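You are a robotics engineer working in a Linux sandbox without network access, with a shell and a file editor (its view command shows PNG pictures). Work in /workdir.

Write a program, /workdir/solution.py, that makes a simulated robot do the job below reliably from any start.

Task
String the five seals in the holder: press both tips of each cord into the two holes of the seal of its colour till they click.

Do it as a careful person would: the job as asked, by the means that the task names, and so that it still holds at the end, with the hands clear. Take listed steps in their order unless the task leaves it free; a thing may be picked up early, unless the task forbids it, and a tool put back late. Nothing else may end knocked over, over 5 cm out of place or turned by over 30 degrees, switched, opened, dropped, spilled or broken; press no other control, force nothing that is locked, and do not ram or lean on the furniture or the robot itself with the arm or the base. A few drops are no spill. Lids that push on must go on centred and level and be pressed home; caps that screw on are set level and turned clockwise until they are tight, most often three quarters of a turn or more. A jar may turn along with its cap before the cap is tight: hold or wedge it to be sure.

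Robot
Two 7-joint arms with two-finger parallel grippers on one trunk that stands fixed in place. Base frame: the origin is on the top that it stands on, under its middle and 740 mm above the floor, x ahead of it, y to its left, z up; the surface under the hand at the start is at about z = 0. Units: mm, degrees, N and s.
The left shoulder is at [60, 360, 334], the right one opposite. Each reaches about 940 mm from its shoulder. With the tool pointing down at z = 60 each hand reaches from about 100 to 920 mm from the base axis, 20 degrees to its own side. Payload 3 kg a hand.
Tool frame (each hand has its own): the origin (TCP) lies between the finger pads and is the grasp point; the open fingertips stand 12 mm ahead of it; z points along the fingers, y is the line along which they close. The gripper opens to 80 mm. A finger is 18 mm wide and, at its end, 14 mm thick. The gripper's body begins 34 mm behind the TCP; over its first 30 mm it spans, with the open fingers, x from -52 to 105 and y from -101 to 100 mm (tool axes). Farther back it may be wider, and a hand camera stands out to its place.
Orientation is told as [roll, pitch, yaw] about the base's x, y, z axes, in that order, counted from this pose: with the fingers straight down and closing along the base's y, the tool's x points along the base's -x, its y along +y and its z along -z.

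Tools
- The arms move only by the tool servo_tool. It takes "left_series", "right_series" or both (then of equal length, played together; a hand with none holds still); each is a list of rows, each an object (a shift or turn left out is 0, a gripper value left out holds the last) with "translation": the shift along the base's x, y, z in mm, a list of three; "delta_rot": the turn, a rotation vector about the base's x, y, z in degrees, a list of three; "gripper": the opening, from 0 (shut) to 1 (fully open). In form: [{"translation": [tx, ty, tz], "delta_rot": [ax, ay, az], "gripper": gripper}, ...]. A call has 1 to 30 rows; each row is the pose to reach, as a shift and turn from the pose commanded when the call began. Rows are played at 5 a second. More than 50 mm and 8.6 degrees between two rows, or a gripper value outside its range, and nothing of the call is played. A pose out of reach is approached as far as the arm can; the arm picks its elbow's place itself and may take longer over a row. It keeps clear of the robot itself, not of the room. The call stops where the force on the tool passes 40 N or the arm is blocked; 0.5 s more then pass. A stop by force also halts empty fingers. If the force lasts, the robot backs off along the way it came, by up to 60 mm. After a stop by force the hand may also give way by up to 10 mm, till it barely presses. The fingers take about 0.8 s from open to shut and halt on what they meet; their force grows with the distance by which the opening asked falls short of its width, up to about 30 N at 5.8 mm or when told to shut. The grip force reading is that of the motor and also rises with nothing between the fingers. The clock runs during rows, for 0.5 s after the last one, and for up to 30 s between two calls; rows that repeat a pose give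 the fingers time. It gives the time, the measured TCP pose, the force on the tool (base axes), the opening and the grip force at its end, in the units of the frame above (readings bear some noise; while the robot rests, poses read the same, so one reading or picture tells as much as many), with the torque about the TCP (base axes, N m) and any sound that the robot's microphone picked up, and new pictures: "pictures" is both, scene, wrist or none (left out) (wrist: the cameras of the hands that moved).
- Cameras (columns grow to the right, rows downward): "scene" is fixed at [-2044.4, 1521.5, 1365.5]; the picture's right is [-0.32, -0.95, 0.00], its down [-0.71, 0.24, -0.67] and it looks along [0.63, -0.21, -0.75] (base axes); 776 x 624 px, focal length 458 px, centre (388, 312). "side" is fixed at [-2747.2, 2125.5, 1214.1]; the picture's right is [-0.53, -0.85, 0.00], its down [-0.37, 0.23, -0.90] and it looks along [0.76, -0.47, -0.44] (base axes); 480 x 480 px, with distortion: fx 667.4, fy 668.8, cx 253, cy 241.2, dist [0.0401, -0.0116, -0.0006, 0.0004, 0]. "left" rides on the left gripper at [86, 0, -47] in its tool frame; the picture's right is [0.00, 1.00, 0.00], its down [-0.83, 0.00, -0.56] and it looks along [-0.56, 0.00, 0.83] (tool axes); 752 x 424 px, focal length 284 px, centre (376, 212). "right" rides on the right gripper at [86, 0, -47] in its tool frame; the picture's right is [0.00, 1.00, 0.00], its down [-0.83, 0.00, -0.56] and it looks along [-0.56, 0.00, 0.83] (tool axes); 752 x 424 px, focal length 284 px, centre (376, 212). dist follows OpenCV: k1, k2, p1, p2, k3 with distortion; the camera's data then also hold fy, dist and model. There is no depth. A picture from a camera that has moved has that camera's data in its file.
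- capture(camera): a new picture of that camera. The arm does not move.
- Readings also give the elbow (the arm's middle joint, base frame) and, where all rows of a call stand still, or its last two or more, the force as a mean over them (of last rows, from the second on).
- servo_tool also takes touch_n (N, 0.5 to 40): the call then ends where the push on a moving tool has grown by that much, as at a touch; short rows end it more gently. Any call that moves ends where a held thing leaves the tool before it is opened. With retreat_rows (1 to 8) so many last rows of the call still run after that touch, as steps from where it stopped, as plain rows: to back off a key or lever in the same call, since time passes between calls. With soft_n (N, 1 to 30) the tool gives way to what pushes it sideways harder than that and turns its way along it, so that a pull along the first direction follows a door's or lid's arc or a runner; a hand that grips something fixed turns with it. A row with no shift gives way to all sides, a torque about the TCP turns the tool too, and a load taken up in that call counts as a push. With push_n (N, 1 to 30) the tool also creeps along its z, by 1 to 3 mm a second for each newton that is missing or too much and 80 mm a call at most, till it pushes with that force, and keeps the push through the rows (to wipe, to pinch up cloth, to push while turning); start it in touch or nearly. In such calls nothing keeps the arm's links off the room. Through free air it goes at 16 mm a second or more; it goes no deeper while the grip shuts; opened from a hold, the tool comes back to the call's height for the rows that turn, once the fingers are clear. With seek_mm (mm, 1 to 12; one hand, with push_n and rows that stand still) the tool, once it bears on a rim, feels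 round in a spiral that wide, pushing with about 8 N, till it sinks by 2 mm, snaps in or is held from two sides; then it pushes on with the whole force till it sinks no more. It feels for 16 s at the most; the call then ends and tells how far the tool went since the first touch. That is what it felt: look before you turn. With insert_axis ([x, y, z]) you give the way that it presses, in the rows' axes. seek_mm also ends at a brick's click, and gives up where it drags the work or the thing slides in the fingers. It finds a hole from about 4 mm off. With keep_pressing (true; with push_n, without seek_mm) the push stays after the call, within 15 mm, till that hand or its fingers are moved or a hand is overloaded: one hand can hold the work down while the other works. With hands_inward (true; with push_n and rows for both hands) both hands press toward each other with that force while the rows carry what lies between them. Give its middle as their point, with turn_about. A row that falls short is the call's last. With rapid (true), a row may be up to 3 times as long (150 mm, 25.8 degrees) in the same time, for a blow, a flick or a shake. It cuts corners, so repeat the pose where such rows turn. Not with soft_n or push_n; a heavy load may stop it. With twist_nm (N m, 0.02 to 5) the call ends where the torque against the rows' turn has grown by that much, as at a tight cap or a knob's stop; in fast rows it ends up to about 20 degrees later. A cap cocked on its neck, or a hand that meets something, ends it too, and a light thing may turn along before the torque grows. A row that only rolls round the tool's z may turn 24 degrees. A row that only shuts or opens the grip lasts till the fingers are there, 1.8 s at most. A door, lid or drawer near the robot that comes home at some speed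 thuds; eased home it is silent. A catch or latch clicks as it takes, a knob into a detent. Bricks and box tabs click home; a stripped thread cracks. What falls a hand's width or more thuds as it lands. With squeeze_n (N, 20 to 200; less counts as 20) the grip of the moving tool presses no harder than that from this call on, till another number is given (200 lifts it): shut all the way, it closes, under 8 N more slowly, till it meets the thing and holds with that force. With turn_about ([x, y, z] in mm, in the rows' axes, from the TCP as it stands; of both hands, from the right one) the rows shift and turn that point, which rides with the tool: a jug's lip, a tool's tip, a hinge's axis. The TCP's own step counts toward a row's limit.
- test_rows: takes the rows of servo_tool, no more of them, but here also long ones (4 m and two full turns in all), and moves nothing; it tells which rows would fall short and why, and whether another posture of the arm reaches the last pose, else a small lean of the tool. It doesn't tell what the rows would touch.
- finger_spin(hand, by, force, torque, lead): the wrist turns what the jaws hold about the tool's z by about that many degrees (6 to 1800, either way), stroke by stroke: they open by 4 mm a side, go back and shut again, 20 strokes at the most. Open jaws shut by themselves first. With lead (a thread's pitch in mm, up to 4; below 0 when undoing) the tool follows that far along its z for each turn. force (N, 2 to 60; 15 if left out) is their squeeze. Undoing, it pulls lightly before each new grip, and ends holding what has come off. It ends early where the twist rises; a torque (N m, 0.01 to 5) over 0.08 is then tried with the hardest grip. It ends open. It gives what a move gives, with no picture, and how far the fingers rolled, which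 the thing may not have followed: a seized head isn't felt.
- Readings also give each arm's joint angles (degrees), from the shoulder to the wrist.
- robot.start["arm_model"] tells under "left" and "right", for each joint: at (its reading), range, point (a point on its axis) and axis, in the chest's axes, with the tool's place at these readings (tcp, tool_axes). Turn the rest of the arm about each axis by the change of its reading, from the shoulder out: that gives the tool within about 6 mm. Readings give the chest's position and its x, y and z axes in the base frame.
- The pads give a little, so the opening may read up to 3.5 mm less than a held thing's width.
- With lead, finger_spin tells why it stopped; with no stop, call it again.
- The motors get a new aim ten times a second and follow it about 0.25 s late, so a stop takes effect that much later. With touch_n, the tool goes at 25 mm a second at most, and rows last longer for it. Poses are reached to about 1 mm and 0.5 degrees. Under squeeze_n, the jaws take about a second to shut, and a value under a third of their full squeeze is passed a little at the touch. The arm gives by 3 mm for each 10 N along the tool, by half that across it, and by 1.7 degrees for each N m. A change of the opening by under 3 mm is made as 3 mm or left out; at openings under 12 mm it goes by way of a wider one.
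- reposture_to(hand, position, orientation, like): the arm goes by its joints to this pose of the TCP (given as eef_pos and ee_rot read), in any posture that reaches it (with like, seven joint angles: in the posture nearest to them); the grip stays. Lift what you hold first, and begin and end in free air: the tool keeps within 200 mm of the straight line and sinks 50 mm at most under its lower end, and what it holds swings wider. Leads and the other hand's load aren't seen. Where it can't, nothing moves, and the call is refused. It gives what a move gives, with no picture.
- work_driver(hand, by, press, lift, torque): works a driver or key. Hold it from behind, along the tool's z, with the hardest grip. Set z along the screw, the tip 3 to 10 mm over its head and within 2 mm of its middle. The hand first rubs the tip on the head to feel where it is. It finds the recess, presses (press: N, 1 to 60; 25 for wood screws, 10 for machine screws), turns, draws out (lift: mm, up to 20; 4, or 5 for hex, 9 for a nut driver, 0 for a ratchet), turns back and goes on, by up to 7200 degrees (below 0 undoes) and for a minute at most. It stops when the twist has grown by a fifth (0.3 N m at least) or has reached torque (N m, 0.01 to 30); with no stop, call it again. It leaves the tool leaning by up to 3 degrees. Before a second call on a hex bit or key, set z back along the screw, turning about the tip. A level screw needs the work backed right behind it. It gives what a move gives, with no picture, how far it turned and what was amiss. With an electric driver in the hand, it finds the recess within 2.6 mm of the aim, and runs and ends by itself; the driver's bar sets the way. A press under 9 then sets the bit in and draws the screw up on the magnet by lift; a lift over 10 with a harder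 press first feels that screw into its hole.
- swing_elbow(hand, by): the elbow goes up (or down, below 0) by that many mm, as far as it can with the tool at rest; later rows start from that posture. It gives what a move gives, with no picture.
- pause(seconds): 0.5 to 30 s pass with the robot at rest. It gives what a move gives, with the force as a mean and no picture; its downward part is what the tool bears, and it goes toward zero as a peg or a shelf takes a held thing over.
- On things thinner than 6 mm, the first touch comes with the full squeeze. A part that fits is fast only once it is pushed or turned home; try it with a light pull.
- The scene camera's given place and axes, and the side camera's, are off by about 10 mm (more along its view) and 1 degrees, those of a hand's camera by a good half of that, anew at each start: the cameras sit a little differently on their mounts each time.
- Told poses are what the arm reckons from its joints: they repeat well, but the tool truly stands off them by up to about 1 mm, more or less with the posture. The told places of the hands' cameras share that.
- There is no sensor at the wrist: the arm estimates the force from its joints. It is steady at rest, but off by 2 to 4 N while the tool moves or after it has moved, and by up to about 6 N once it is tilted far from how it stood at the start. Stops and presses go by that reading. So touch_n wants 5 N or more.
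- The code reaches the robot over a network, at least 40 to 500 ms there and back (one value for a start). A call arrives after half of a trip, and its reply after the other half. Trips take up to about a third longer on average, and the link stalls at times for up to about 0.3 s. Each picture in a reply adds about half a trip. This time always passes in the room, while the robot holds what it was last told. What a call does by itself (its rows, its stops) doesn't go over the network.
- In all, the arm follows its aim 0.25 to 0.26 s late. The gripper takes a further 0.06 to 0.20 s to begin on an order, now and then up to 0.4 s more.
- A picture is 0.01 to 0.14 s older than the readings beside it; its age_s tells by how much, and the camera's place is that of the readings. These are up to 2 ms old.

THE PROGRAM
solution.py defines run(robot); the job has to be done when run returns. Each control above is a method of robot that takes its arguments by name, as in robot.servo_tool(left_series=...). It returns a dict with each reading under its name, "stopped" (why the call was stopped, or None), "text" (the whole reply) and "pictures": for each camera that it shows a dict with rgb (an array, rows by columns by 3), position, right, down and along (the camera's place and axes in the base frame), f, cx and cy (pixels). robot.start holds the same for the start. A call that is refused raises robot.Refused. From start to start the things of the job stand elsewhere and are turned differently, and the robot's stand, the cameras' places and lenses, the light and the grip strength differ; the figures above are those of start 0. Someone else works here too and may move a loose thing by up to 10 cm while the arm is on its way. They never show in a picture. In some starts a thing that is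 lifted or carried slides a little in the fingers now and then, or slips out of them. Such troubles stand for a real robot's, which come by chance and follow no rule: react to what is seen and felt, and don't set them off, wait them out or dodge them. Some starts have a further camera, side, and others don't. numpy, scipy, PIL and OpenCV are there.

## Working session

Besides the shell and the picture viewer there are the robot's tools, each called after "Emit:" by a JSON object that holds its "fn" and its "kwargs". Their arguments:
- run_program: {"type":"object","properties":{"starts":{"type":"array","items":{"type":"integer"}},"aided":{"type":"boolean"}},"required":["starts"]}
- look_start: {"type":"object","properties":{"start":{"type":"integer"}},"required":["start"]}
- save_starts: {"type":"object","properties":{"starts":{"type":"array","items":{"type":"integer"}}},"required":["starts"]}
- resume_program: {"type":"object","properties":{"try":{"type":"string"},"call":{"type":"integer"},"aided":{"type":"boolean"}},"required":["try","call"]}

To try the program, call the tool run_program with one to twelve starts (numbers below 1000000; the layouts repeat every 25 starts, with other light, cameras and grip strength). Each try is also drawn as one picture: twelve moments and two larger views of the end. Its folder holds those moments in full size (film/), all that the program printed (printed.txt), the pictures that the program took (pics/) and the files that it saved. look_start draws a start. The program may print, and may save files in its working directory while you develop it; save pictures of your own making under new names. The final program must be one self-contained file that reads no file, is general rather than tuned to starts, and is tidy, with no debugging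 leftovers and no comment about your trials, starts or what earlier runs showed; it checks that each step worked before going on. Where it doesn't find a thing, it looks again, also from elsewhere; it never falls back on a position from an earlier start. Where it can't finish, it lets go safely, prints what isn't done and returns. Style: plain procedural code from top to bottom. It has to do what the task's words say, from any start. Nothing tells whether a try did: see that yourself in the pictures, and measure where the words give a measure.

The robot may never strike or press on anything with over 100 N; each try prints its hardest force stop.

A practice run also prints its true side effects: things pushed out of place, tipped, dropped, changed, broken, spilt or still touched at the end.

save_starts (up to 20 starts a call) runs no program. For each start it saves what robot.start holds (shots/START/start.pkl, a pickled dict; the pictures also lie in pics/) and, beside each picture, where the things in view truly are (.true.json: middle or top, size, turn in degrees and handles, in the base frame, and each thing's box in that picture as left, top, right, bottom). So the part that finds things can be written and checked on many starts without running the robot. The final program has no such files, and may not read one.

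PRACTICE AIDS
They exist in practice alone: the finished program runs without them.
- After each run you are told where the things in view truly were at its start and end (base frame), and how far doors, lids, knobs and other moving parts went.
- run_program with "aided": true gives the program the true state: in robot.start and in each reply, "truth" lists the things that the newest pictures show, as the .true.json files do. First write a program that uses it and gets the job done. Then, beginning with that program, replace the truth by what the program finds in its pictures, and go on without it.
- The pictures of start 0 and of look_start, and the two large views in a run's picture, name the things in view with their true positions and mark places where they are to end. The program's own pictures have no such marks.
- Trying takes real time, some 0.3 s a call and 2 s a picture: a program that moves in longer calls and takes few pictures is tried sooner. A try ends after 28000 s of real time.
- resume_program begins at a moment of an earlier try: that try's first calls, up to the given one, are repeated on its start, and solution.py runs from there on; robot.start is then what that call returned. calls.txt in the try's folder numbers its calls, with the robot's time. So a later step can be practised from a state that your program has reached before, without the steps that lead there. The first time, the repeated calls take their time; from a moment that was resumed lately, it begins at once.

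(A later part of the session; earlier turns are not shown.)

```bash
cd /workdir && cat src/10_head.py src/20_kin.py
```

```text
"""Strings five loop seals: both tips of each cord go into the seal of its colour.

A tip lies on the bench but goes in upright.  So it is taken with the hand leaning
one way and pressed home with the hand leaning the other way.  A tip that cannot be
taken like that is first laid down where it can.  Units are mm, degrees and N.
"""
from contextlib import suppress
from itertools import combinations, islice, product
from types import SimpleNamespace

import cv2
import numpy as np
from scipy.optimize import least_squares
from scipy.spatial.transform import Rotation

HANDS = ('right', 'left')
SIDE = {'left': 1, 'right': -1}
OTHER = {'left': 'right', 'right': 'left'}
COLOURS = ('red', 'gold', 'blue', 'green', 'white')
UP = np.array([0.0, 0.0, 1.0])

# The arms.
LIMITS = np.array([[-164, 164], [-99, 99], [-164, 164], [38, 174], [-164, 164], [-33, 179], [-209, 119]], float)
UPPER_ARM, FOREARM, ELBOW_OFFSET, WRIST_OFFSET, WRIST_TO_TCP = 316.0, 384.0, 82.5, 88.0, 207.0
FINGERS_DOWN = np.diag([-1.0, 1.0, -1.0])
CAMERA_PLACE, CAMERA_GAZE = np.array([86.0, 0.0, -47.0]), np.array([-0.45, 0.0, 0.89])
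CAMERA_AXES = np.array([[0.0, -0.8269, -0.5623], [1.0, 0.0, 0.0], [0.0, -0.5623, 0.8269]])
MOUNT_SPREAD = np.array([5, 5, 5, 0.7, 0.7, 0.7, 0.4])
FINGER_OUTLINE = [[(10, -1, 13.5), (10, 15, 13.5), (10, -1, -7), (10, 16, -7)],
                  [(12, 6, -4), (12, 17, -4), (13, 12, -40), (13, 36, -40), (13, 31, -18)]]
PARKED = np.array([40.0, -8.0, -58.0, 138.0, 0.0, 45.0, -20.0])
READY = np.array([55.0, -10.0, 0.0, 135.0, 0.0, 55.0, -45.0])

# The things of the job.  Places along a tip count from its middle toward the pin.
BARREL_RADIUS, PIN_RADIUS, CORD_RADIUS = 4.0, 1.8, 1.2
TIP_TAIL, TIP_TAPER, TIP_SHOULDER, TIP_END = -14.5, -8.5, 5.5, 14.5
TINTS = {'red': (0.69, 0.15, 0.16), 'gold': (0.53, 0.37, 0.10), 'blue': (0.16, 0.26, 0.58),
         'green': (0.17, 0.57, 0.26), 'white': (0.35, 0.33, 0.32)}
BARREL_PROFILE = [(TIP_TAIL, 1.8), (TIP_TAPER, BARREL_RADIUS), (TIP_SHOULDER, BARREL_RADIUS)]
PIN_PROFILE = [(TIP_SHOULDER, PIN_RADIUS), (11.5, PIN_RADIUS), (TIP_END, 0.7)]
# A lying tip's pattern: places along and across it, each with a weight for its colour and one for brass.
TIP_MARKS = ([(t, s, 1 / 15, 0) for t in (-9, -6, -3, 0, 3) for s in (-2.5, 0, 2.5)]
             + [(t, k * s, -0.1, 0) for t, s in ((-17, 6), (-12, 6.5), (-6, 7.5), (1, 7.5), (8.5, 4.5), (13, 4.5)) for k in (1, -1)]
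             + [(t, 0, 0, 0.7 / 3) for t in (8, 10, 12)] + [(-15, 0, 0.15, 0)]
             + [(t, s, 0, -0.15) for t, s in ((18, 0), (20, 0), (17, 3.5), (17, -3.5), (10, 5), (10, -5))])
CORD_LENGTH, PIN_DEPTH = 235.0, 9.0
SEAL_TOP, SEAL_HALF, SEAL_ROUNDING, SEAL_PITCH, HOLE_OFFSET = 54.0, np.array([5.5, 18.0]), 3.0, 80.0, 10.5
HOLDER_HALF, HOLDER_TO_WALL = (23.0, 200.0, 15.0), 700.0
CHART_WIDTH, CHART_HEIGHT, CHART_LEAN = 300.0, 205.0, 30.0
MAP_MIDDLE, MAP_HALF = np.array([220.0, 0.0]), np.array([260.0, 380.0])

# How the work is done.
NARROW, WIDE = 15.0, 40.0
PRESS_GRIP = SimpleNamespace(lean=45, flip=0, skew=0, at=-7.3, opening=NARROW, bare=False)
CARRY_GRIPS = [SimpleNamespace(lean=lean, flip=flip, skew=skew, at=-2.0, opening=NARROW + 0.2 * abs(skew), bare=False)
               for lean in (0, 20, 40, -15, -30) for flip in (0, 180) for skew in (0, 25, -25, 45, -45)]
CORD_GRIPS = [SimpleNamespace(lean=lean, flip=flip, skew=skew, at=0.0, opening=NARROW + 0.3 * abs(skew), bare=True)
              for lean in (0, 25, -25) for flip in (0, 180) for skew in (0, 30, -30, 55, -55)]
PICK_LIFT, PRESS_LIFT = 45.0 * UP, 62.0 * UP
SLACK_SPAN, LOOP_REACH = 170.0, 100.0
ROUTE_SHARES, FREE_HEIGHT, CARRY_HEIGHT = (0, 0.2, 0.8, 1), 125.0, 95.0
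PROBES = (0, -1.8, 1.8, -3.6, 3.6)
TIP_FIT, PROUD_LEAD, PLAIN_CROSSING = 0.42, 0.04, 0.25
MOST_STEPS, MOST_SETBACKS = 70, 9
MOST_STEPS = 50  #D
CALIBRATION_VIEWS = [(180, 34, 350, 0), (100, 20, 210, -30), (-170, 0, 220, 60), (-90, 42, 210, -30),
                     (-130, 25, 260, 0), (135, 25, 260, 0), (180, 20, 300, 0)]
ROUND_VIEWS = [(turn, lean) for lean in (0, 27, 50) for turn in (35, -35, 100, -100, 160, -160, 0, 68, -68, 130, -130)]
SURVEY_VIEWS = [(-70, 0, 180, 34, 340), (30, 0, 180, 40, 330), (-100, -130, -150, 30, 240), (-100, 130, 150, 30, 240)]


class Setback(Exception):
    """A step did not work out; the caller looks again and tries anew."""


# ---------------------------------------------------------------- geometry

def unit(v):
    v = np.asarray(v, float)
    return v / np.maximum(np.linalg.norm(v, axis=-1, keepdims=True), 1e-9)


def rot(vector):
    return Rotation.from_rotvec(np.radians(vector)).as_matrix()


def rotvec(matrix):
    return np.degrees(Rotation.from_matrix(matrix).as_rotvec())


def heading(azimuth):
    a = np.radians(azimuth)
    return np.stack([np.cos(a), np.sin(a), 0 * a], -1)


def azimuth_of(v):
    return np.degrees(np.arctan2(v[1], v[0]))


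def leaning(azimuth, lean):
    """Tool axes with the camera on the side of azimuth and the fingers leaning toward it."""
    return rot([0, 0, azimuth + 180.0]) @ rot([0, lean, 0]) @ FINGERS_DOWN


# ---------------------------------------------------------------- kinematics

def shoulder(hand):
    return np.array([60.0, 360.0 * SIDE[hand], 334.0])


def turned(axes, about, angle):
    """A stack of frames, each turned about one of its own axes (radians)."""
    i, j = (about + 1) % 3, (about + 2) % 3
    c, s = np.cos(angle)[:, None], np.sin(angle)[:, None]
    out = axes.copy()
    out[:, :, i] = c * axes[:, :, i] + s * axes[:, :, j]
    out[:, :, j] = c * axes[:, :, j] - s * axes[:, :, i]
    return out


def link_frames(hand, q):
    """Origin and axes of the seven links for a stack of postures; the last is the tool."""
    a = np.radians(np.atleast_2d(q))
    mirror = -SIDE[hand]
    top = np.tile(shoulder(hand), (len(a), 1))
    r1 = turned(np.tile(np.eye(3), (len(a), 1, 1)), 2, mirror * a[:, 0])
    r2 = turned(r1, 1, a[:, 1])
    r3 = turned(r2, 2, mirror * a[:, 2])
    elbow = top + r3 @ [ELBOW_OFFSET, 0, UPPER_ARM]
    r4 = turned(r3, 1, a[:, 3])
    wrist = elbow + r4 @ [-ELBOW_OFFSET, 0, FOREARM]
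    r5 = turned(r4, 2, mirror * a[:, 4])
    r6 = turned(r5, 1, a[:, 5])
    tcp = wrist + r6 @ [-WRIST_OFFSET, 0, WRIST_TO_TCP]
    r7 = turned(r6, 2, mirror * a[:, 6])
    return [(top, r1), (top, r2), (elbow, r3), (elbow, r4), (wrist, r5), (wrist, r6), (tcp, r7)]


def tool_pose(hand, q):
    place, axes = link_frames(hand, q)[-1]
    return place[0], axes[0]


def tool_places(hand, q):
    return link_frames(hand, q)[-1][0]


def joint_room(q):
    return np.minimum(q - LIMITS[:, 0], LIMITS[:, 1] - q)


def postures(hand, place, axes, step=3.0):
    """The elbow-up postures that reach a tool pose, in closed form for a range of last joint angles."""
    mirror = -SIDE[hand]
    q7 = np.radians(np.arange(LIMITS[6, 0] + 4, LIMITS[6, 1] - 4, step))
    r6 = turned(np.tile(axes, (len(q7), 1, 1)), 2, -mirror * q7)
    span = place - r6 @ [-WRIST_OFFSET, 0, WRIST_TO_TCP] - shoulder(hand)
    a, b = np.hypot(UPPER_ARM, ELBOW_OFFSET), np.hypot(FOREARM, ELBOW_OFFSET)
    span6 = np.einsum('nij,ni->nj', r6, span)
    with np.errstate(invalid='ignore', divide='ignore'):
        q4 = (np.arccos(((span ** 2).sum(1) - a * a - b * b) / (2 * a * b))
              + np.arctan2(ELBOW_OFFSET, UPPER_ARM) + np.arctan2(ELBOW_OFFSET, FOREARM))
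        along = ELBOW_OFFSET * np.sin(q4) + UPPER_ARM * np.cos(q4) + FOREARM
        spread = np.arccos(along / np.hypot(span6[:, 0], span6[:, 2]))
    found = []
    for wrist_way in (1, -1):
        q6 = (np.arctan2(-span6[:, 0], span6[:, 2]) + wrist_way * spread + 1.5) % (2 * np.pi) - 1.5
        r5 = turned(r6, 1, -q6)
        span5 = np.einsum('nij,ni->nj', r5, span)
        q5 = np.arctan2(span5[:, 1], -span5[:, 0])
        r3 = turned(turned(r5, 2, -q5), 1, -q4)
        for s in (1, -1):
            q1 = np.arctan2(s * r3[:, 1, 2], s * r3[:, 0, 2])
            q2 = s * np.arccos(np.clip(r3[:, 2, 2], -1, 1))
            q3 = np.arctan2(s * r3[:, 2, 1], -s * r3[:, 2, 0])
            found.append(np.degrees(np.stack([mirror * q1, q2, mirror * q3, q4, mirror * q5, q6, q7], 1)))
    q = np.concatenate(found)
    return q[(joint_room(q) >= 4).all(1) & (np.abs(q[:, 2]) < 95) & (q[:, 0] > -45) & (np.abs(q[:, 1]) < 75)]


def shifted(hand, q, shift, turn=np.zeros(3)):
    """The postures that a stack of postures ends in when the tool is shifted and turned."""
    start, facing = link_frames(hand, q)[-1]
    for share in (0.25, 0.5, 0.75, 1, 1):
        frames = link_frames(hand, q)
        place, axes = frames[-1]
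        spins = np.stack([a[:, :, 1] if k % 2 else -SIDE[hand] * a[:, :, 2] for k, (_, a) in enumerate(frames)], 1)
        levers = place[:, None] - np.stack([frames[k][0] for k in (0, 0, 0, 3, 4, 4, 6)], 1)
        effect = np.dstack([np.cross(spins, levers), 200 * spins])
        error = np.hstack([start + share * shift - place, 100 * np.cross(axes, rot(share * turn) @ facing, axis=1).sum(2)])
        pull = np.linalg.solve(effect.transpose(0, 2, 1) @ effect + 25 * np.eye(6), error[..., None])
        q = q + np.degrees(effect @ pull)[..., 0]
    return q


# ---------------------------------------------------------------- clearances

def body_frames(hand, q):
    """The links' frames to hang an arm's shape on: the left arm is the mirror image of the right one."""
    return [(place, axes * [1, -SIDE[hand], 1]) for place, axes in link_frames(hand, q)]


def arm_balls(opening):
    """Balls (link, x, y, z, radius) that cover an arm, its hand, its camera and its fingers."""
    finger = opening / 2 + 7
    balls = [(1, 0, 80, 0, 60), (1, 0, 30, 70, 60), (1, 0, 0, 160, 60),
             (2, -82, 0, -85, 60), (2, 0, 55, 0, 58), (3, 0, -55, 0, 58), (3, 0, 0, 0, 58), (3, -82, 0, 75, 60),
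             (4, 0, 0, -235, 62), (4, 0, 45, -180, 52), (4, 0, 80, -130, 38), (4, 0, 90, -90, 36),
             (4, 0, 95, -50, 38), (4, 0, 45, 0, 52), (4, 0, 82, 0, 52),
             (5, 0, 0, 0, 52), (5, -45, 0, -5, 50), (5, -85, 0, 10, 50), (5, -86, 0, -38, 50), (5, -88, 0, 60, 48),
             (6, 0, -50, -132, 28), (6, 18, -62, -122, 22), (6, -18, -62, -122, 22), (6, 0, 65, -118, 12), (6, 0, 93, -112, 14),
             (6, 0, 0, -95, 33), (6, 26, 0, -120, 22), (6, -26, 0, -120, 22),
             (6, 91, 0, -59, 22), (6, 65, 0, -78, 12), (6, 45, 0, -85, 12)]
    balls += [(6, 0, y, z, 22) for y in (-83, -55, -28, 0, 28, 55, 83) for z in (-85, -52)]
    balls += [(6, -41, y, z, 15) for y in (-8, 8) for z in (-56, -76)]
    balls += [(6, 0, s * (finger + y), z, r) for s in (1, -1) for y, z, r in ((0, 2, 12), (8, -20, 14))]
    return np.array(balls, float)


def box(centre, half, axes=np.eye(3), skin=0.0):
    return np.asarray(centre, float), np.asarray(axes, float), np.asarray(half, float), skin


def rod(a, b, radius):
    """A capsule, told as a box without width that has a rounded skin."""
    a, b = np.asarray(a, float), np.asarray(b, float)
    z = unit(b - a)
    x = unit(np.cross(z, [0.31, 0.77, 0.55]))
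    return (a + b) / 2, np.stack([x, np.cross(z, x), z], 1), np.array([0, 0, np.linalg.norm(b - a) / 2]), radius


def distance_to(solids, points):
    """Signed distance from each point to the nearest of some solids."""
    flat = np.ascontiguousarray(points.reshape(-1, 3).T, np.float32)
    nearest = np.full(flat.shape[1], 1e4, np.float32)
    for centre, axes, half, skin in solids:
        d = np.abs(np.float32(axes.T) @ flat - np.float32(centre @ axes)[:, None]) - np.float32(half)[:, None]
        out = np.maximum(d, 0)
        gap = np.sqrt((out * out).sum(0)) + np.minimum(d.max(0), 0) - np.float32(skin)
        np.minimum(nearest, gap, out=nearest)
    return nearest.reshape(points.shape[:-1]).astype(float)


def base_solids(hand, spare=0):
    x, y, z = shoulder(hand)
    return [rod([x, y, 0], [x, y, 70], 102), rod([x, y, 0], [x, y, z], 62 + spare), box([x - 70, y, 60], [85, 98, 60])]


def mast_solids():
    return [rod([0, 0, 100], [-160, 0, 900], 30), rod([0, 0, -10], [0, 0, 20], 54), box([-14, 0, 96], [86, 25, 6])]


def bench_solids():
    """The bench top, the wall behind it, and the room left for the stores at the back of the bench."""
    return [box([300, 0, -100], [2000, 2000, 100]), box([740, 0, 500], [100, 2000, 1000]),
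            box([545, 600, 0], [105, 230, 110]), box([545, -600, 0], [100, 240, 175])]


def end_wall_solids(holder_y):
    """The wall at the bench's right end; the robot's stand shifts along the bench, the holder does not."""
    return [box([300, holder_y - HOLDER_TO_WALL - 300, 500], [2000, 300, 1000])]


def chart_solids(foot, azimuth, half_width):
    """A board that leans back from the middle of its lower edge, and the stand behind it."""
    flat = rot([0, 0, azimuth])
    board = flat @ rot([0, CHART_LEAN, 0])
    return [box(foot + board @ [8, 0, CHART_HEIGHT / 2], [10, half_width, CHART_HEIGHT / 2 + 2], board),
            box(foot + flat @ [125, 0, 90], [25, half_width, 90], flat)]


def idle_arm_solids(hand, q):
    frames = [(place[0], axes[0]) for place, axes in body_frames(hand, q)]
    parts = [(0, (0, -80, 0), (0, 80, 0), 60), (0, (0, 0, -120), (0, -70, -20), 60), (1, (0, 60, 30), (0, 0, 230), 66),
             (2, (0, -60, 0), (0, 60, 0), 66), (3, (0, 0, 0), (-82, 0, 90), 70), (4, (0, 0, -260), (0, 70, 0), 74),
             (5, (0, 0, 0), (-88, 0, -20), 68), (6, (0, 0, -220), (0, 0, -40), 60), (6, (0, -70, -80), (0, 70, -80), 62),
             (6, (0, 0, -80), (91, 0, -59), 30)]
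    return [rod(frames[k][0] + frames[k][1] @ a, frames[k][0] + frames[k][1] @ b, r) for k, a, b, r in parts]


def job_solids(job):
    """The holder, the seals, the chart and the tips that stand in the seals."""
    standing = [holes[k] for colour, holes in job.holes.items() for k in job.filled[colour]]
    return sum(job.things.values(), []) + [rod(hole, hole + 17 * UP, BARREL_RADIUS + 0.5) for hole in standing]


def fast_colours(job, but):
    """The cords, but for one, that have a tip in their seal.  A finger that hooks one would tear it out."""
    return [colour for colour in job.holes if job.filled[colour] and colour != but]


def loop_solids(job, but):
    """The room in which the fast cords, but for one, may hang."""
    return [box(job.holes[colour].mean(0) - 4 * UP, [38, 38, 0], skin=57) for colour in fast_colours(job, but)]


def surroundings(job, hand, other_posture=PARKED):
    """All that one arm has to keep clear of, apart from itself."""
    other = OTHER[hand]
    return (bench_solids() + mast_solids() + base_solids(other, 40) + idle_arm_solids(other, other_posture)
            + job_solids(job))


def clearances(hand, q, solids, opening):
    """For a stack of postures, how far each ball of the arm is from the solids and from the arm's own links."""
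    balls = arm_balls(opening)
    frames = body_frames(hand, q)
    link, radius = balls[:, 0].astype(int), balls[:, 4]
    centres = np.concatenate([frames[k][0][:, None] + balls[link == k, 1:4] @ frames[k][1].transpose(0, 2, 1)
                              for k in range(1, 7)], 1)
    gap = distance_to(solids, centres)
    gap[:, link >= 4] = np.minimum(gap[:, link >= 4], distance_to(base_solids(hand), centres[:, link >= 4]))
    own = [(0, link >= 4, SHOULDER_SOLIDS), (4, (link == 6) & (balls[:, 3] > -100), FOREARM_SOLIDS)]
    for k, chosen, parts in own:
        local = (centres[:, chosen] - frames[k][0][:, None]) @ frames[k][1]
        gap[:, chosen] = np.minimum(gap[:, chosen], distance_to(parts, local))
    return gap - radius


SHOULDER_SOLIDS = [rod((0, -80, 0), (0, 80, 0), 60), rod((0, 0, -120), (0, -70, -20), 60)]
FOREARM_SOLIDS = [rod((0, 0, 0), (0, 80, 0), 48), rod((0, 85, 0), (0, 70, -200), 36)]
```

```bash
cd /workdir && cat src/30_motion.py src/40_camera.py
```

```text
# ---------------------------------------------------------------- planning a way

def loop_gaps(hand, q, loops):
    places = tool_places(hand, q)
    return np.reshape([distance_to([loop], places) for loop in loops], (-1, len(q))).T


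def shortfalls(way, q, slack):
    """By how much each posture of a stack misses each demand of a way; slack widens the demands."""
    gap = clearances(way.hand, q, way.solids, way.opening)
    return np.hstack([way.gap + slack * way.more_gap - gap, 3 * (way.room + 3 * slack - joint_room(q)),
                      0.6 * (way.loop_gap + 10 * slack - loop_gaps(way.hand, q, way.loops))])


def is_clear(way, a, b, grace=0):
    q = np.linspace(a, b, int(np.abs(b - a).max() / 1.5) + 2)
    return shortfalls(way, q, 0).max() <= grace


def relaxed(way, q):
    """Bends a chain of postures toward its route and away from whatever is too near, and keeps it short."""
    n = len(q) - 2
    chain = np.kron(2.3 * np.eye(n) - np.eye(n, k=1) - np.eye(n, k=-1), np.eye(7))
    nudges = np.vstack([np.zeros(7), 0.3 * np.eye(7)])
    stations = (np.arange(4 * n + 4) + 0.5) / 4
    blend = np.maximum(1 - np.abs(stations[:, None] - np.arange(n + 2)), 0)
    slack = np.minimum(np.minimum(stations, stations[::-1]), 1)[:, None]
    aims = np.stack([np.interp(stations / (n + 1), ROUTE_SHARES, column) for column in way.route.T], 1)
    for count in range(45):
        worst = 4 * np.arange(n + 1) + (np.maximum(shortfalls(way, blend @ q, slack), 0).sum(1).reshape(-1, 4) + [0, 1, 0, 0]).argmax(1)
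        trials = ((blend[worst] @ q)[:, None] + nudges).reshape(-1, 7)
        miss = shortfalls(way, trials, np.repeat(slack[worst], 8, 0)).reshape(n + 1, 8, -1)
        stray = tool_places(way.hand, trials).reshape(n + 1, 8, 3) - aims[worst, None]
        tautness = 0.3 if way.carrying else np.where(stray[:, :1] * UP < 0, 0.2, 0.01)
        miss = np.dstack([miss * (miss[:, :1] > 0), tautness * stray])
        slope = (miss[:, 1:] - miss[:, :1]) / 0.3
        share = blend[worst, 1:-1]
        stiffness = np.einsum('sa,sb,sij->aibj', share, share, slope @ slope.transpose(0, 2, 1), optimize=True)
        pull = 2 * q[1:-1] - q[:-2] - q[2:] + 0.5 * share.T @ np.einsum('sik,sk->si', slope, miss[:, 0])
        step = -np.linalg.solve(chain + 0.5 * stiffness.reshape(7 * n, 7 * n), pull.ravel()).reshape(n, 7)
        q[1:-1] += step * min(0.7 if count < 25 else 0.3, 8 / (np.abs(step).max() + 1e-9))
        if np.abs(step).max() < 0.5:
            break
    return q


def is_one_move(way, q):
    """Whether the arm may go from the first of some postures to the last by its joints in one call."""
    place = tool_places(way.hand, np.linspace(q[0], q[-1], len(q)))
    stray = place - tool_places(way.hand, q)
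    bulge = np.linalg.norm(place - np.linspace(place[0], place[-1], len(q)), axis=1).max()
    dip = min(place[0, 2], place[-1, 2]) - place[:, 2].min()
    stride, leeway = (80, 20) if way.carrying else (120, 150)
    return (np.abs(q[-1] - q[0]).max() <= stride and np.linalg.norm(stray, axis=1).max() < leeway
            and stray[:, 2].min() > -25 and bulge < 110 and dip < 30 and is_clear(way, q[0], q[-1]))


def fewest_moves(way, q):
    stops, i = [], 0
    while i < len(q) - 1:
        i = next((j for j in range(len(q) - 1, i, -1) if is_one_move(way, q[i:j + 1])), None)
        if i is None:
            return None
        stops.append(q[i])
    return stops


def new_way(job, hand, start, goal, corners):
    """The demands on a way between two postures.  A tip is carried by two corners; an empty hand stays over the cords."""
    ends, opening = np.array([start, goal]), job.now[hand + '_opening']
    solids = surroundings(job, hand, joints(job, OTHER[hand]))
    gap = clearances(hand, ends, solids, opening).min(0)
    loops = loop_solids(job, job.held and job.held.colour)
    a, b = tool_places(hand, ends)
    route = a + np.outer(ROUTE_SHARES, b - a)
    route[1:3] = np.maximum(route[1:3], [-np.inf, -np.inf, FREE_HEIGHT]) if corners is None else corners
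    return SimpleNamespace(hand=hand, solids=solids, opening=opening, route=route, carrying=corners is not None,
                           gap=np.minimum(gap - 2, 14.0), more_gap=np.clip(gap - 10, 5, 14),
                           loops=loops, loop_gap=np.minimum(loop_gaps(hand, ends, loops).min(0) - 4, 12 + opening / 2),
                           room=np.minimum(joint_room(ends).min(0) - 0.1, 3.0))


def plan_way(way, start, goal, dice, detour):
    """The postures to stop at from start to goal, by the shortest way that is clear or by a detour, or None."""
    middle = (start + goal) / 2
    least = int(np.linalg.norm(np.diff(way.route, axis=0), axis=1).sum() / 50)
    for attempt in range(detour, detour + 7):
        via = np.append(READY[:6], middle[6]) + (attempt > 1) * dice.normal(0, 22, 7) if attempt else middle
        legs = [np.linspace(a, b, max(int(np.abs(b - a).max() / 11) + 4, least)) for a, b in ((start, via), (via, goal))]
        failed = attempt - detour
        lenient = SimpleNamespace(**dict(vars(way), gap=np.minimum(way.gap, way.gap * max(1 - 0.2 * failed, 0.5)),
                                         loop_gap=way.loop_gap - 8 * failed))
        stops = fewest_moves(lenient, relaxed(way, np.vstack([legs[0], legs[1][1:]])))
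        if stops:
            if attempt: log('detour', attempt, start.round().tolist(), goal.round().tolist())  #D
            return stops
    log('NOWAY', way.hand, start.round(1).tolist(), goal.round(1).tolist())  #D
    return None


# ---------------------------------------------------------------- moving

def note(job, reply):
    job.now.update(reply)
    heard = str(reply.get('heard'))
    job.clicked |= 'snap' in heard or 'click' in heard
    job.popped |= 'pop' in heard
    return reply


def joints(job, hand):
    return np.array(job.now[hand + '_joint angles'], float)


def pose(job, hand):
    turn = Rotation.from_euler('xyz', job.now[hand + '_ee_rot'], degrees=True).as_matrix()
    return np.array(job.now[hand + '_eef_pos'], float), turn @ FINGERS_DOWN


def play(job, hand, rows, **options):
    try:
        return note(job, job.robot.servo_tool(**{hand + '_series': rows}, **options))
    except job.robot.Refused as refusal:
        raise Setback('a move was refused') from refusal


def glide(job, hand, place, axes=None, stride=12.0, **options):
    """Moves the tool in a straight line, by stride mm a row."""
    here, facing = pose(job, hand)
    shift, turn = place - here, np.zeros(3) if axes is None else rotvec(axes @ facing.T)
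    n = int(np.clip(np.ceil(max(np.linalg.norm(shift) / stride, np.linalg.norm(turn) / 6)), 1, 30))
    rows = [{'translation': (shift * k / n).tolist(), 'delta_rot': (turn * k / n).tolist()} for k in range(1, n + 1)]
    return play(job, hand, rows, **options)


def glide_freely(job, hand, place, axes=None, stride=12.0):
    reply = glide(job, hand, place, axes, stride)
    if reply['stopped'] or np.linalg.norm(pose(job, hand)[0] - place) > 4:
        raise Setback('the hand fell short of its aim')


def can_glide(job, hand, place, axes):
    """Whether the arm, apart from its fingers, stays clear on a straight way to a tool pose."""
    here, facing = pose(job, hand)
    shift, turn = place - here, rotvec(axes @ facing.T)
    q = np.vstack([shifted(hand, joints(job, hand)[None], share * shift, share * turn) for share in (0.35, 0.7, 1)])
    return joint_room(q).min() > 3 and clearances(hand, q, surroundings(job, hand), NARROW)[:, :-4].min() > 4


def set_fingers(job, hand, opening):
    return play(job, hand, [{'gripper': opening / 80}])


def swing_to(job, hand, q):
    """Moves an arm by its joints; tells whether it took the order."""
    place, axes = tool_pose(hand, q)
    angles = Rotation.from_matrix(axes @ FINGERS_DOWN).as_euler('xyz', degrees=True)
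    try:
        reply = note(job, job.robot.reposture_to(hand=hand, position=place.tolist(), orientation=angles.tolist(),
                                                 like=q.tolist()))
    except job.robot.Refused:
        return False
    if reply['stopped']:
        raise Setback('the arm was stopped on its way')
    return True


def travel(job, hand, goal, corners=None):
    """Takes an arm to a posture through free air, and plans anew where it strays from the way or refuses it."""
    stops, refusals = [], 0
    while refusals < 8:
        q = joints(job, hand)
        way = new_way(job, hand, q, goal, corners)
        if not stops or not is_clear(way, q, stops[0], 3):
            stops = plan_way(way, q, goal, job.dice, int(refusals) // 2)
            refusals += 0.25
        if not stops:
            break
        if swing_to(job, hand, stops[0]):
            stops.pop(0)
            if not stops:
                return
        elif np.abs(goal - q).max() < 15 and can_glide(job, hand, *tool_pose(hand, goal)):
            return glide_freely(job, hand, *tool_pose(hand, goal))
        else:
            refusals += 1
            if not swing_to(job, hand, (q + stops[0]) / 2):
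                stops, refusals = [], refusals + 1
    job.barred[hand].append(goal)
    raise Setback('the arm finds no way to its next posture')


def best_posture(hand, place, axes, solids, opening, near, least_gap=15.0):
    """A posture for a tool pose that has room to move and lies near another one, or None."""
    q = postures(hand, place, axes)
    if not len(q):
        return None
    gap = clearances(hand, q, solids, opening).min(1)
    merit = np.minimum(gap, 30) + np.minimum(joint_room(q).min(1), 15) - 0.15 * np.linalg.norm(q - near, axis=1)
    best = np.argmax(merit - 1000 * (gap < least_gap))
    return q[best] if gap[best] >= least_gap else None


def view_pose(target, azimuth, lean, distance):
    """The tool pose whose camera sees a target in the middle of the part of its picture that the fingers leave."""
    axes = leaning(azimuth, lean)
    return np.asarray(target, float) - axes @ (CAMERA_PLACE + distance * CAMERA_GAZE), axes


def reach(job, hand, place, axes, opening, lift, least_gap=4.0):
    """How an arm best hovers at lift from a tool pose so that it can glide there, or None."""
    solids = surroundings(job, hand)
    high = postures(hand, place + lift, axes)
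    if not len(high):
        return None
    low = shifted(hand, high, -lift)
    gap = np.minimum(clearances(hand, high, solids, opening) - 3, clearances(hand, low, solids, opening))[:, :-4]
    room = np.minimum(joint_room(high), joint_room(low)).min(1)
    merit = (np.minimum(gap.min(1), 15) + 0.5 * np.minimum(gap[:, :15].min(1), 40) + np.minimum(room, 15)
             - 0.04 * np.linalg.norm((high - READY)[:, :6], axis=1) - 0.6 * np.clip(25 - high[:, 5], 0, 30)
             - 6 * (np.abs(high[:, 5]) < 9) - 0.2 * np.maximum(10 - high[:, 0], 0) - 0.7 * np.maximum(70 - low[:, 3], 0)
             - 1000 * ((gap.min(1) < least_gap) | (room < 4)))
    for barred in job.barred[hand]:
        merit -= 30 * (np.abs(high - barred).max(1) < 18)
    best = merit.argmax()
    if merit[best] < -500:
        return None
    return SimpleNamespace(hand=hand, place=place, axes=axes, opening=opening, lift=lift, hover=high[best], merit=merit[best])


# ---------------------------------------------------------------- pictures

def new_shot(picture, place, axes, opening, mount):
    """A picture in colours that count from the bench's grey, with the tool pose that it was taken from."""
    rgb = np.asarray(picture['rgb'], np.float32)
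    sample = rgb[::4, ::4].reshape(-1, 3) + 1
    light = sample.mean(1, keepdims=True)
    rgb = rgb / (np.median(sample / light, 0) * np.median(light))
    return SimpleNamespace(rgb=rgb, place=place, axes=axes, mount=mount, opening=opening,
                           f=picture['f'], middle=np.array([picture['cx'], picture['cy']]) - 0.5)


def look(job, hand):
    note(job, job.robot.pause(seconds=0.5))
    picture = job.robot.capture(camera=hand)['pictures'][hand]
    job.last_shot[hand] = new_shot(picture, *pose(job, hand), job.now[hand + '_opening'], job.mount[hand])
    return job.last_shot[hand]


def camera_of(shot):
    """Place and axes of a shot's camera; mount holds the shift and turn by which it sits off its told place."""
    eye = shot.place + shot.axes @ (CAMERA_PLACE + shot.mount[:3])
    return eye, shot.axes @ CAMERA_AXES @ rot(shot.mount[3:])


def pixels_of(shot, points):
    eye, axes = camera_of(shot)
    local = (points - eye) @ axes
    return shot.middle + shot.f * local[..., :2] / np.maximum(local[..., 2:], 1e-3)


def across_view(shot, point):
    return unit(np.cross(UP, point - camera_of(shot)[0]))


def in_sight(shot):
    """The mask of the pixels that the fingers do not cover."""
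    mask = np.ones(shot.rgb.shape[:2], np.uint8)
    for side in (1, -1):
        for part in FINGER_OUTLINE:
            corners = np.array([(x, side * (shot.opening / 2 + y), z) for half, y, z in part for x in (-half, half)])
            pixels = pixels_of(shot, shot.place + corners @ shot.axes.T)
            cv2.fillConvexPoly(mask, cv2.convexHull(np.int32(np.round(pixels))), 0)
    return mask


def level_grid(middle, half, height, step):
    x, y = (np.arange(-h, h + step / 2, step) + m for m, h in zip(middle[:2], half))
    return np.stack(np.broadcast_arrays(x[:, None], y[None, :], float(height)), -1)


def sampled(shot, picture, points):
    """The values of a picture, or of a map made from it, at a grid of points in the room."""
    pixels = np.float32(np.clip(pixels_of(shot, points), -9, 9999))
    return cv2.remap(picture, pixels[..., 0], pixels[..., 1], cv2.INTER_LINEAR)


def disc(radius, step, hollow=-9.0):
    n = int(radius / step) + 1
    r = step * np.hypot(*np.mgrid[-n:n + 1, -n:n + 1])
    weight = np.clip((radius - r) / step + 0.5, 0, 1) * np.clip((r - hollow) / step + 0.5, 0, 1)
    return np.float32(weight / weight.sum())


def peaks(score, least, apart):
    top = (score >= cv2.dilate(score, np.ones((2 * apart + 1,) * 2))) & (score > least)
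    found = np.argwhere(top)
    return found[np.argsort(-score[top])]


# ---------------------------------------------------------------- seals

def holes_in(shot, middle, half):
    """The dark round spots at the height of the seals' tops within some area."""
    step = 0.5
    grid = level_grid(middle, half, SEAL_TOP, step)
    value = sampled(shot, shot.rgb * in_sight(shot)[..., None], grid).max(2)
    inner = cv2.filter2D(value, -1, disc(1.6, step))
    soft = cv2.GaussianBlur(value, (0, 0), 1.2)
    around = np.min([np.roll(soft, np.int32(np.round(heading(a)[:2] * 4.1 / step)), (0, 1)) for a in range(0, 360, 30)], 0)
    depth = cv2.GaussianBlur(cv2.filter2D(value, -1, disc(3.8, step, 2.6)) - cv2.filter2D(value, -1, disc(2.6, step)), (0, 0), 1)
    holes = []
    for i, j in peaks(np.float32(depth * (around > 1.2 * inner + 0.08)), 0.05, 6)[:60]:
        patch = depth[i - 1:i + 2, j - 1:j + 2]
        if patch.shape == (3, 3):
            slip = [(p[2] - p[0]) / max(4 * p[1] - 2 * p[0] - 2 * p[2], 1e-6) for p in (patch[:, 1], patch[1])]
            holes.append(grid[i, j] + step * np.append(np.clip(slip, -1, 1), 0))
    return holes


def colour_name(rgb):
    tint = rgb / rgb.sum()
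    return min(COLOURS, key=lambda colour: np.linalg.norm(tint - TINTS[colour]))


def seals_in(shot, middle, half):
    """The seals that show both their holes, each as the two holes' places, by colour."""
    holes = holes_in(shot, middle, half)
    best = {}
    for a in holes:
        for b in holes:
            if b[1] - a[1] > HOLE_OFFSET and abs(np.linalg.norm(b - a) / (2 * HOLE_OFFSET) - 1) < 0.12:
                across = np.cross(UP, unit(b - a))
                between = np.array([[a + t * (b - a) + s * across for t in (0.25, 0.4, 0.5, 0.6, 0.75)] for s in (-2, 0, 2)])
                beside = np.array([[(a + b) / 2 + s * across for s in (-10, 10)]])
                top, off = sampled(shot, shot.rgb, between).reshape(-1, 3), sampled(shot, shot.rgb, beside)
                value = top.max(1)
                flaw = value.std() / value.mean() + 0.3 * off.max(2).min() / value.mean()
                colour = colour_name(top.mean(0))
                if flaw < best.get(colour, (0.3,))[0]:
                    best[colour] = flaw, np.array([a, b])
    return {colour: pair for colour, (_, pair) in best.items()}


def fit_mount(shots, sightings):
    """Finds how a camera sits on its hand from the holes seen in differently turned shots; gives the holes."""
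    mount = shots[0].mount
    colours = [colour for colour in COLOURS if any(colour in seen for seen in sightings)]
    first = [np.median([seen[colour] for seen in sightings if colour in seen], 0) for colour in colours]
    marks = [(shot, colours.index(colour), pixels_of(shot, pair))
             for shot, seen in zip(shots, sightings) for colour, pair in seen.items()]

    def holes_of(x):
        return np.dstack([x[7:].reshape(-1, 2, 2), np.full((len(colours), 2), SEAL_TOP + x[6])])

    def misfit(x):
        mount[:] = x[:6]
        holes = holes_of(x)
        return np.concatenate([x[:7] / MOUNT_SPREAD] + [(pixels_of(shot, holes[k]) - seen).ravel() / 0.6 for shot, k, seen in marks])

    x = np.concatenate([mount, [0], np.array(first)[..., :2].ravel()])
    for loss in ('soft_l1', 'cauchy'):
        x = least_squares(misfit, x, loss=loss, f_scale=3).x
    error = np.abs(misfit(x)[7:]).reshape(-1, 4).max(1) * 0.6
    return dict(zip(colours, holes_of(x))), error
```

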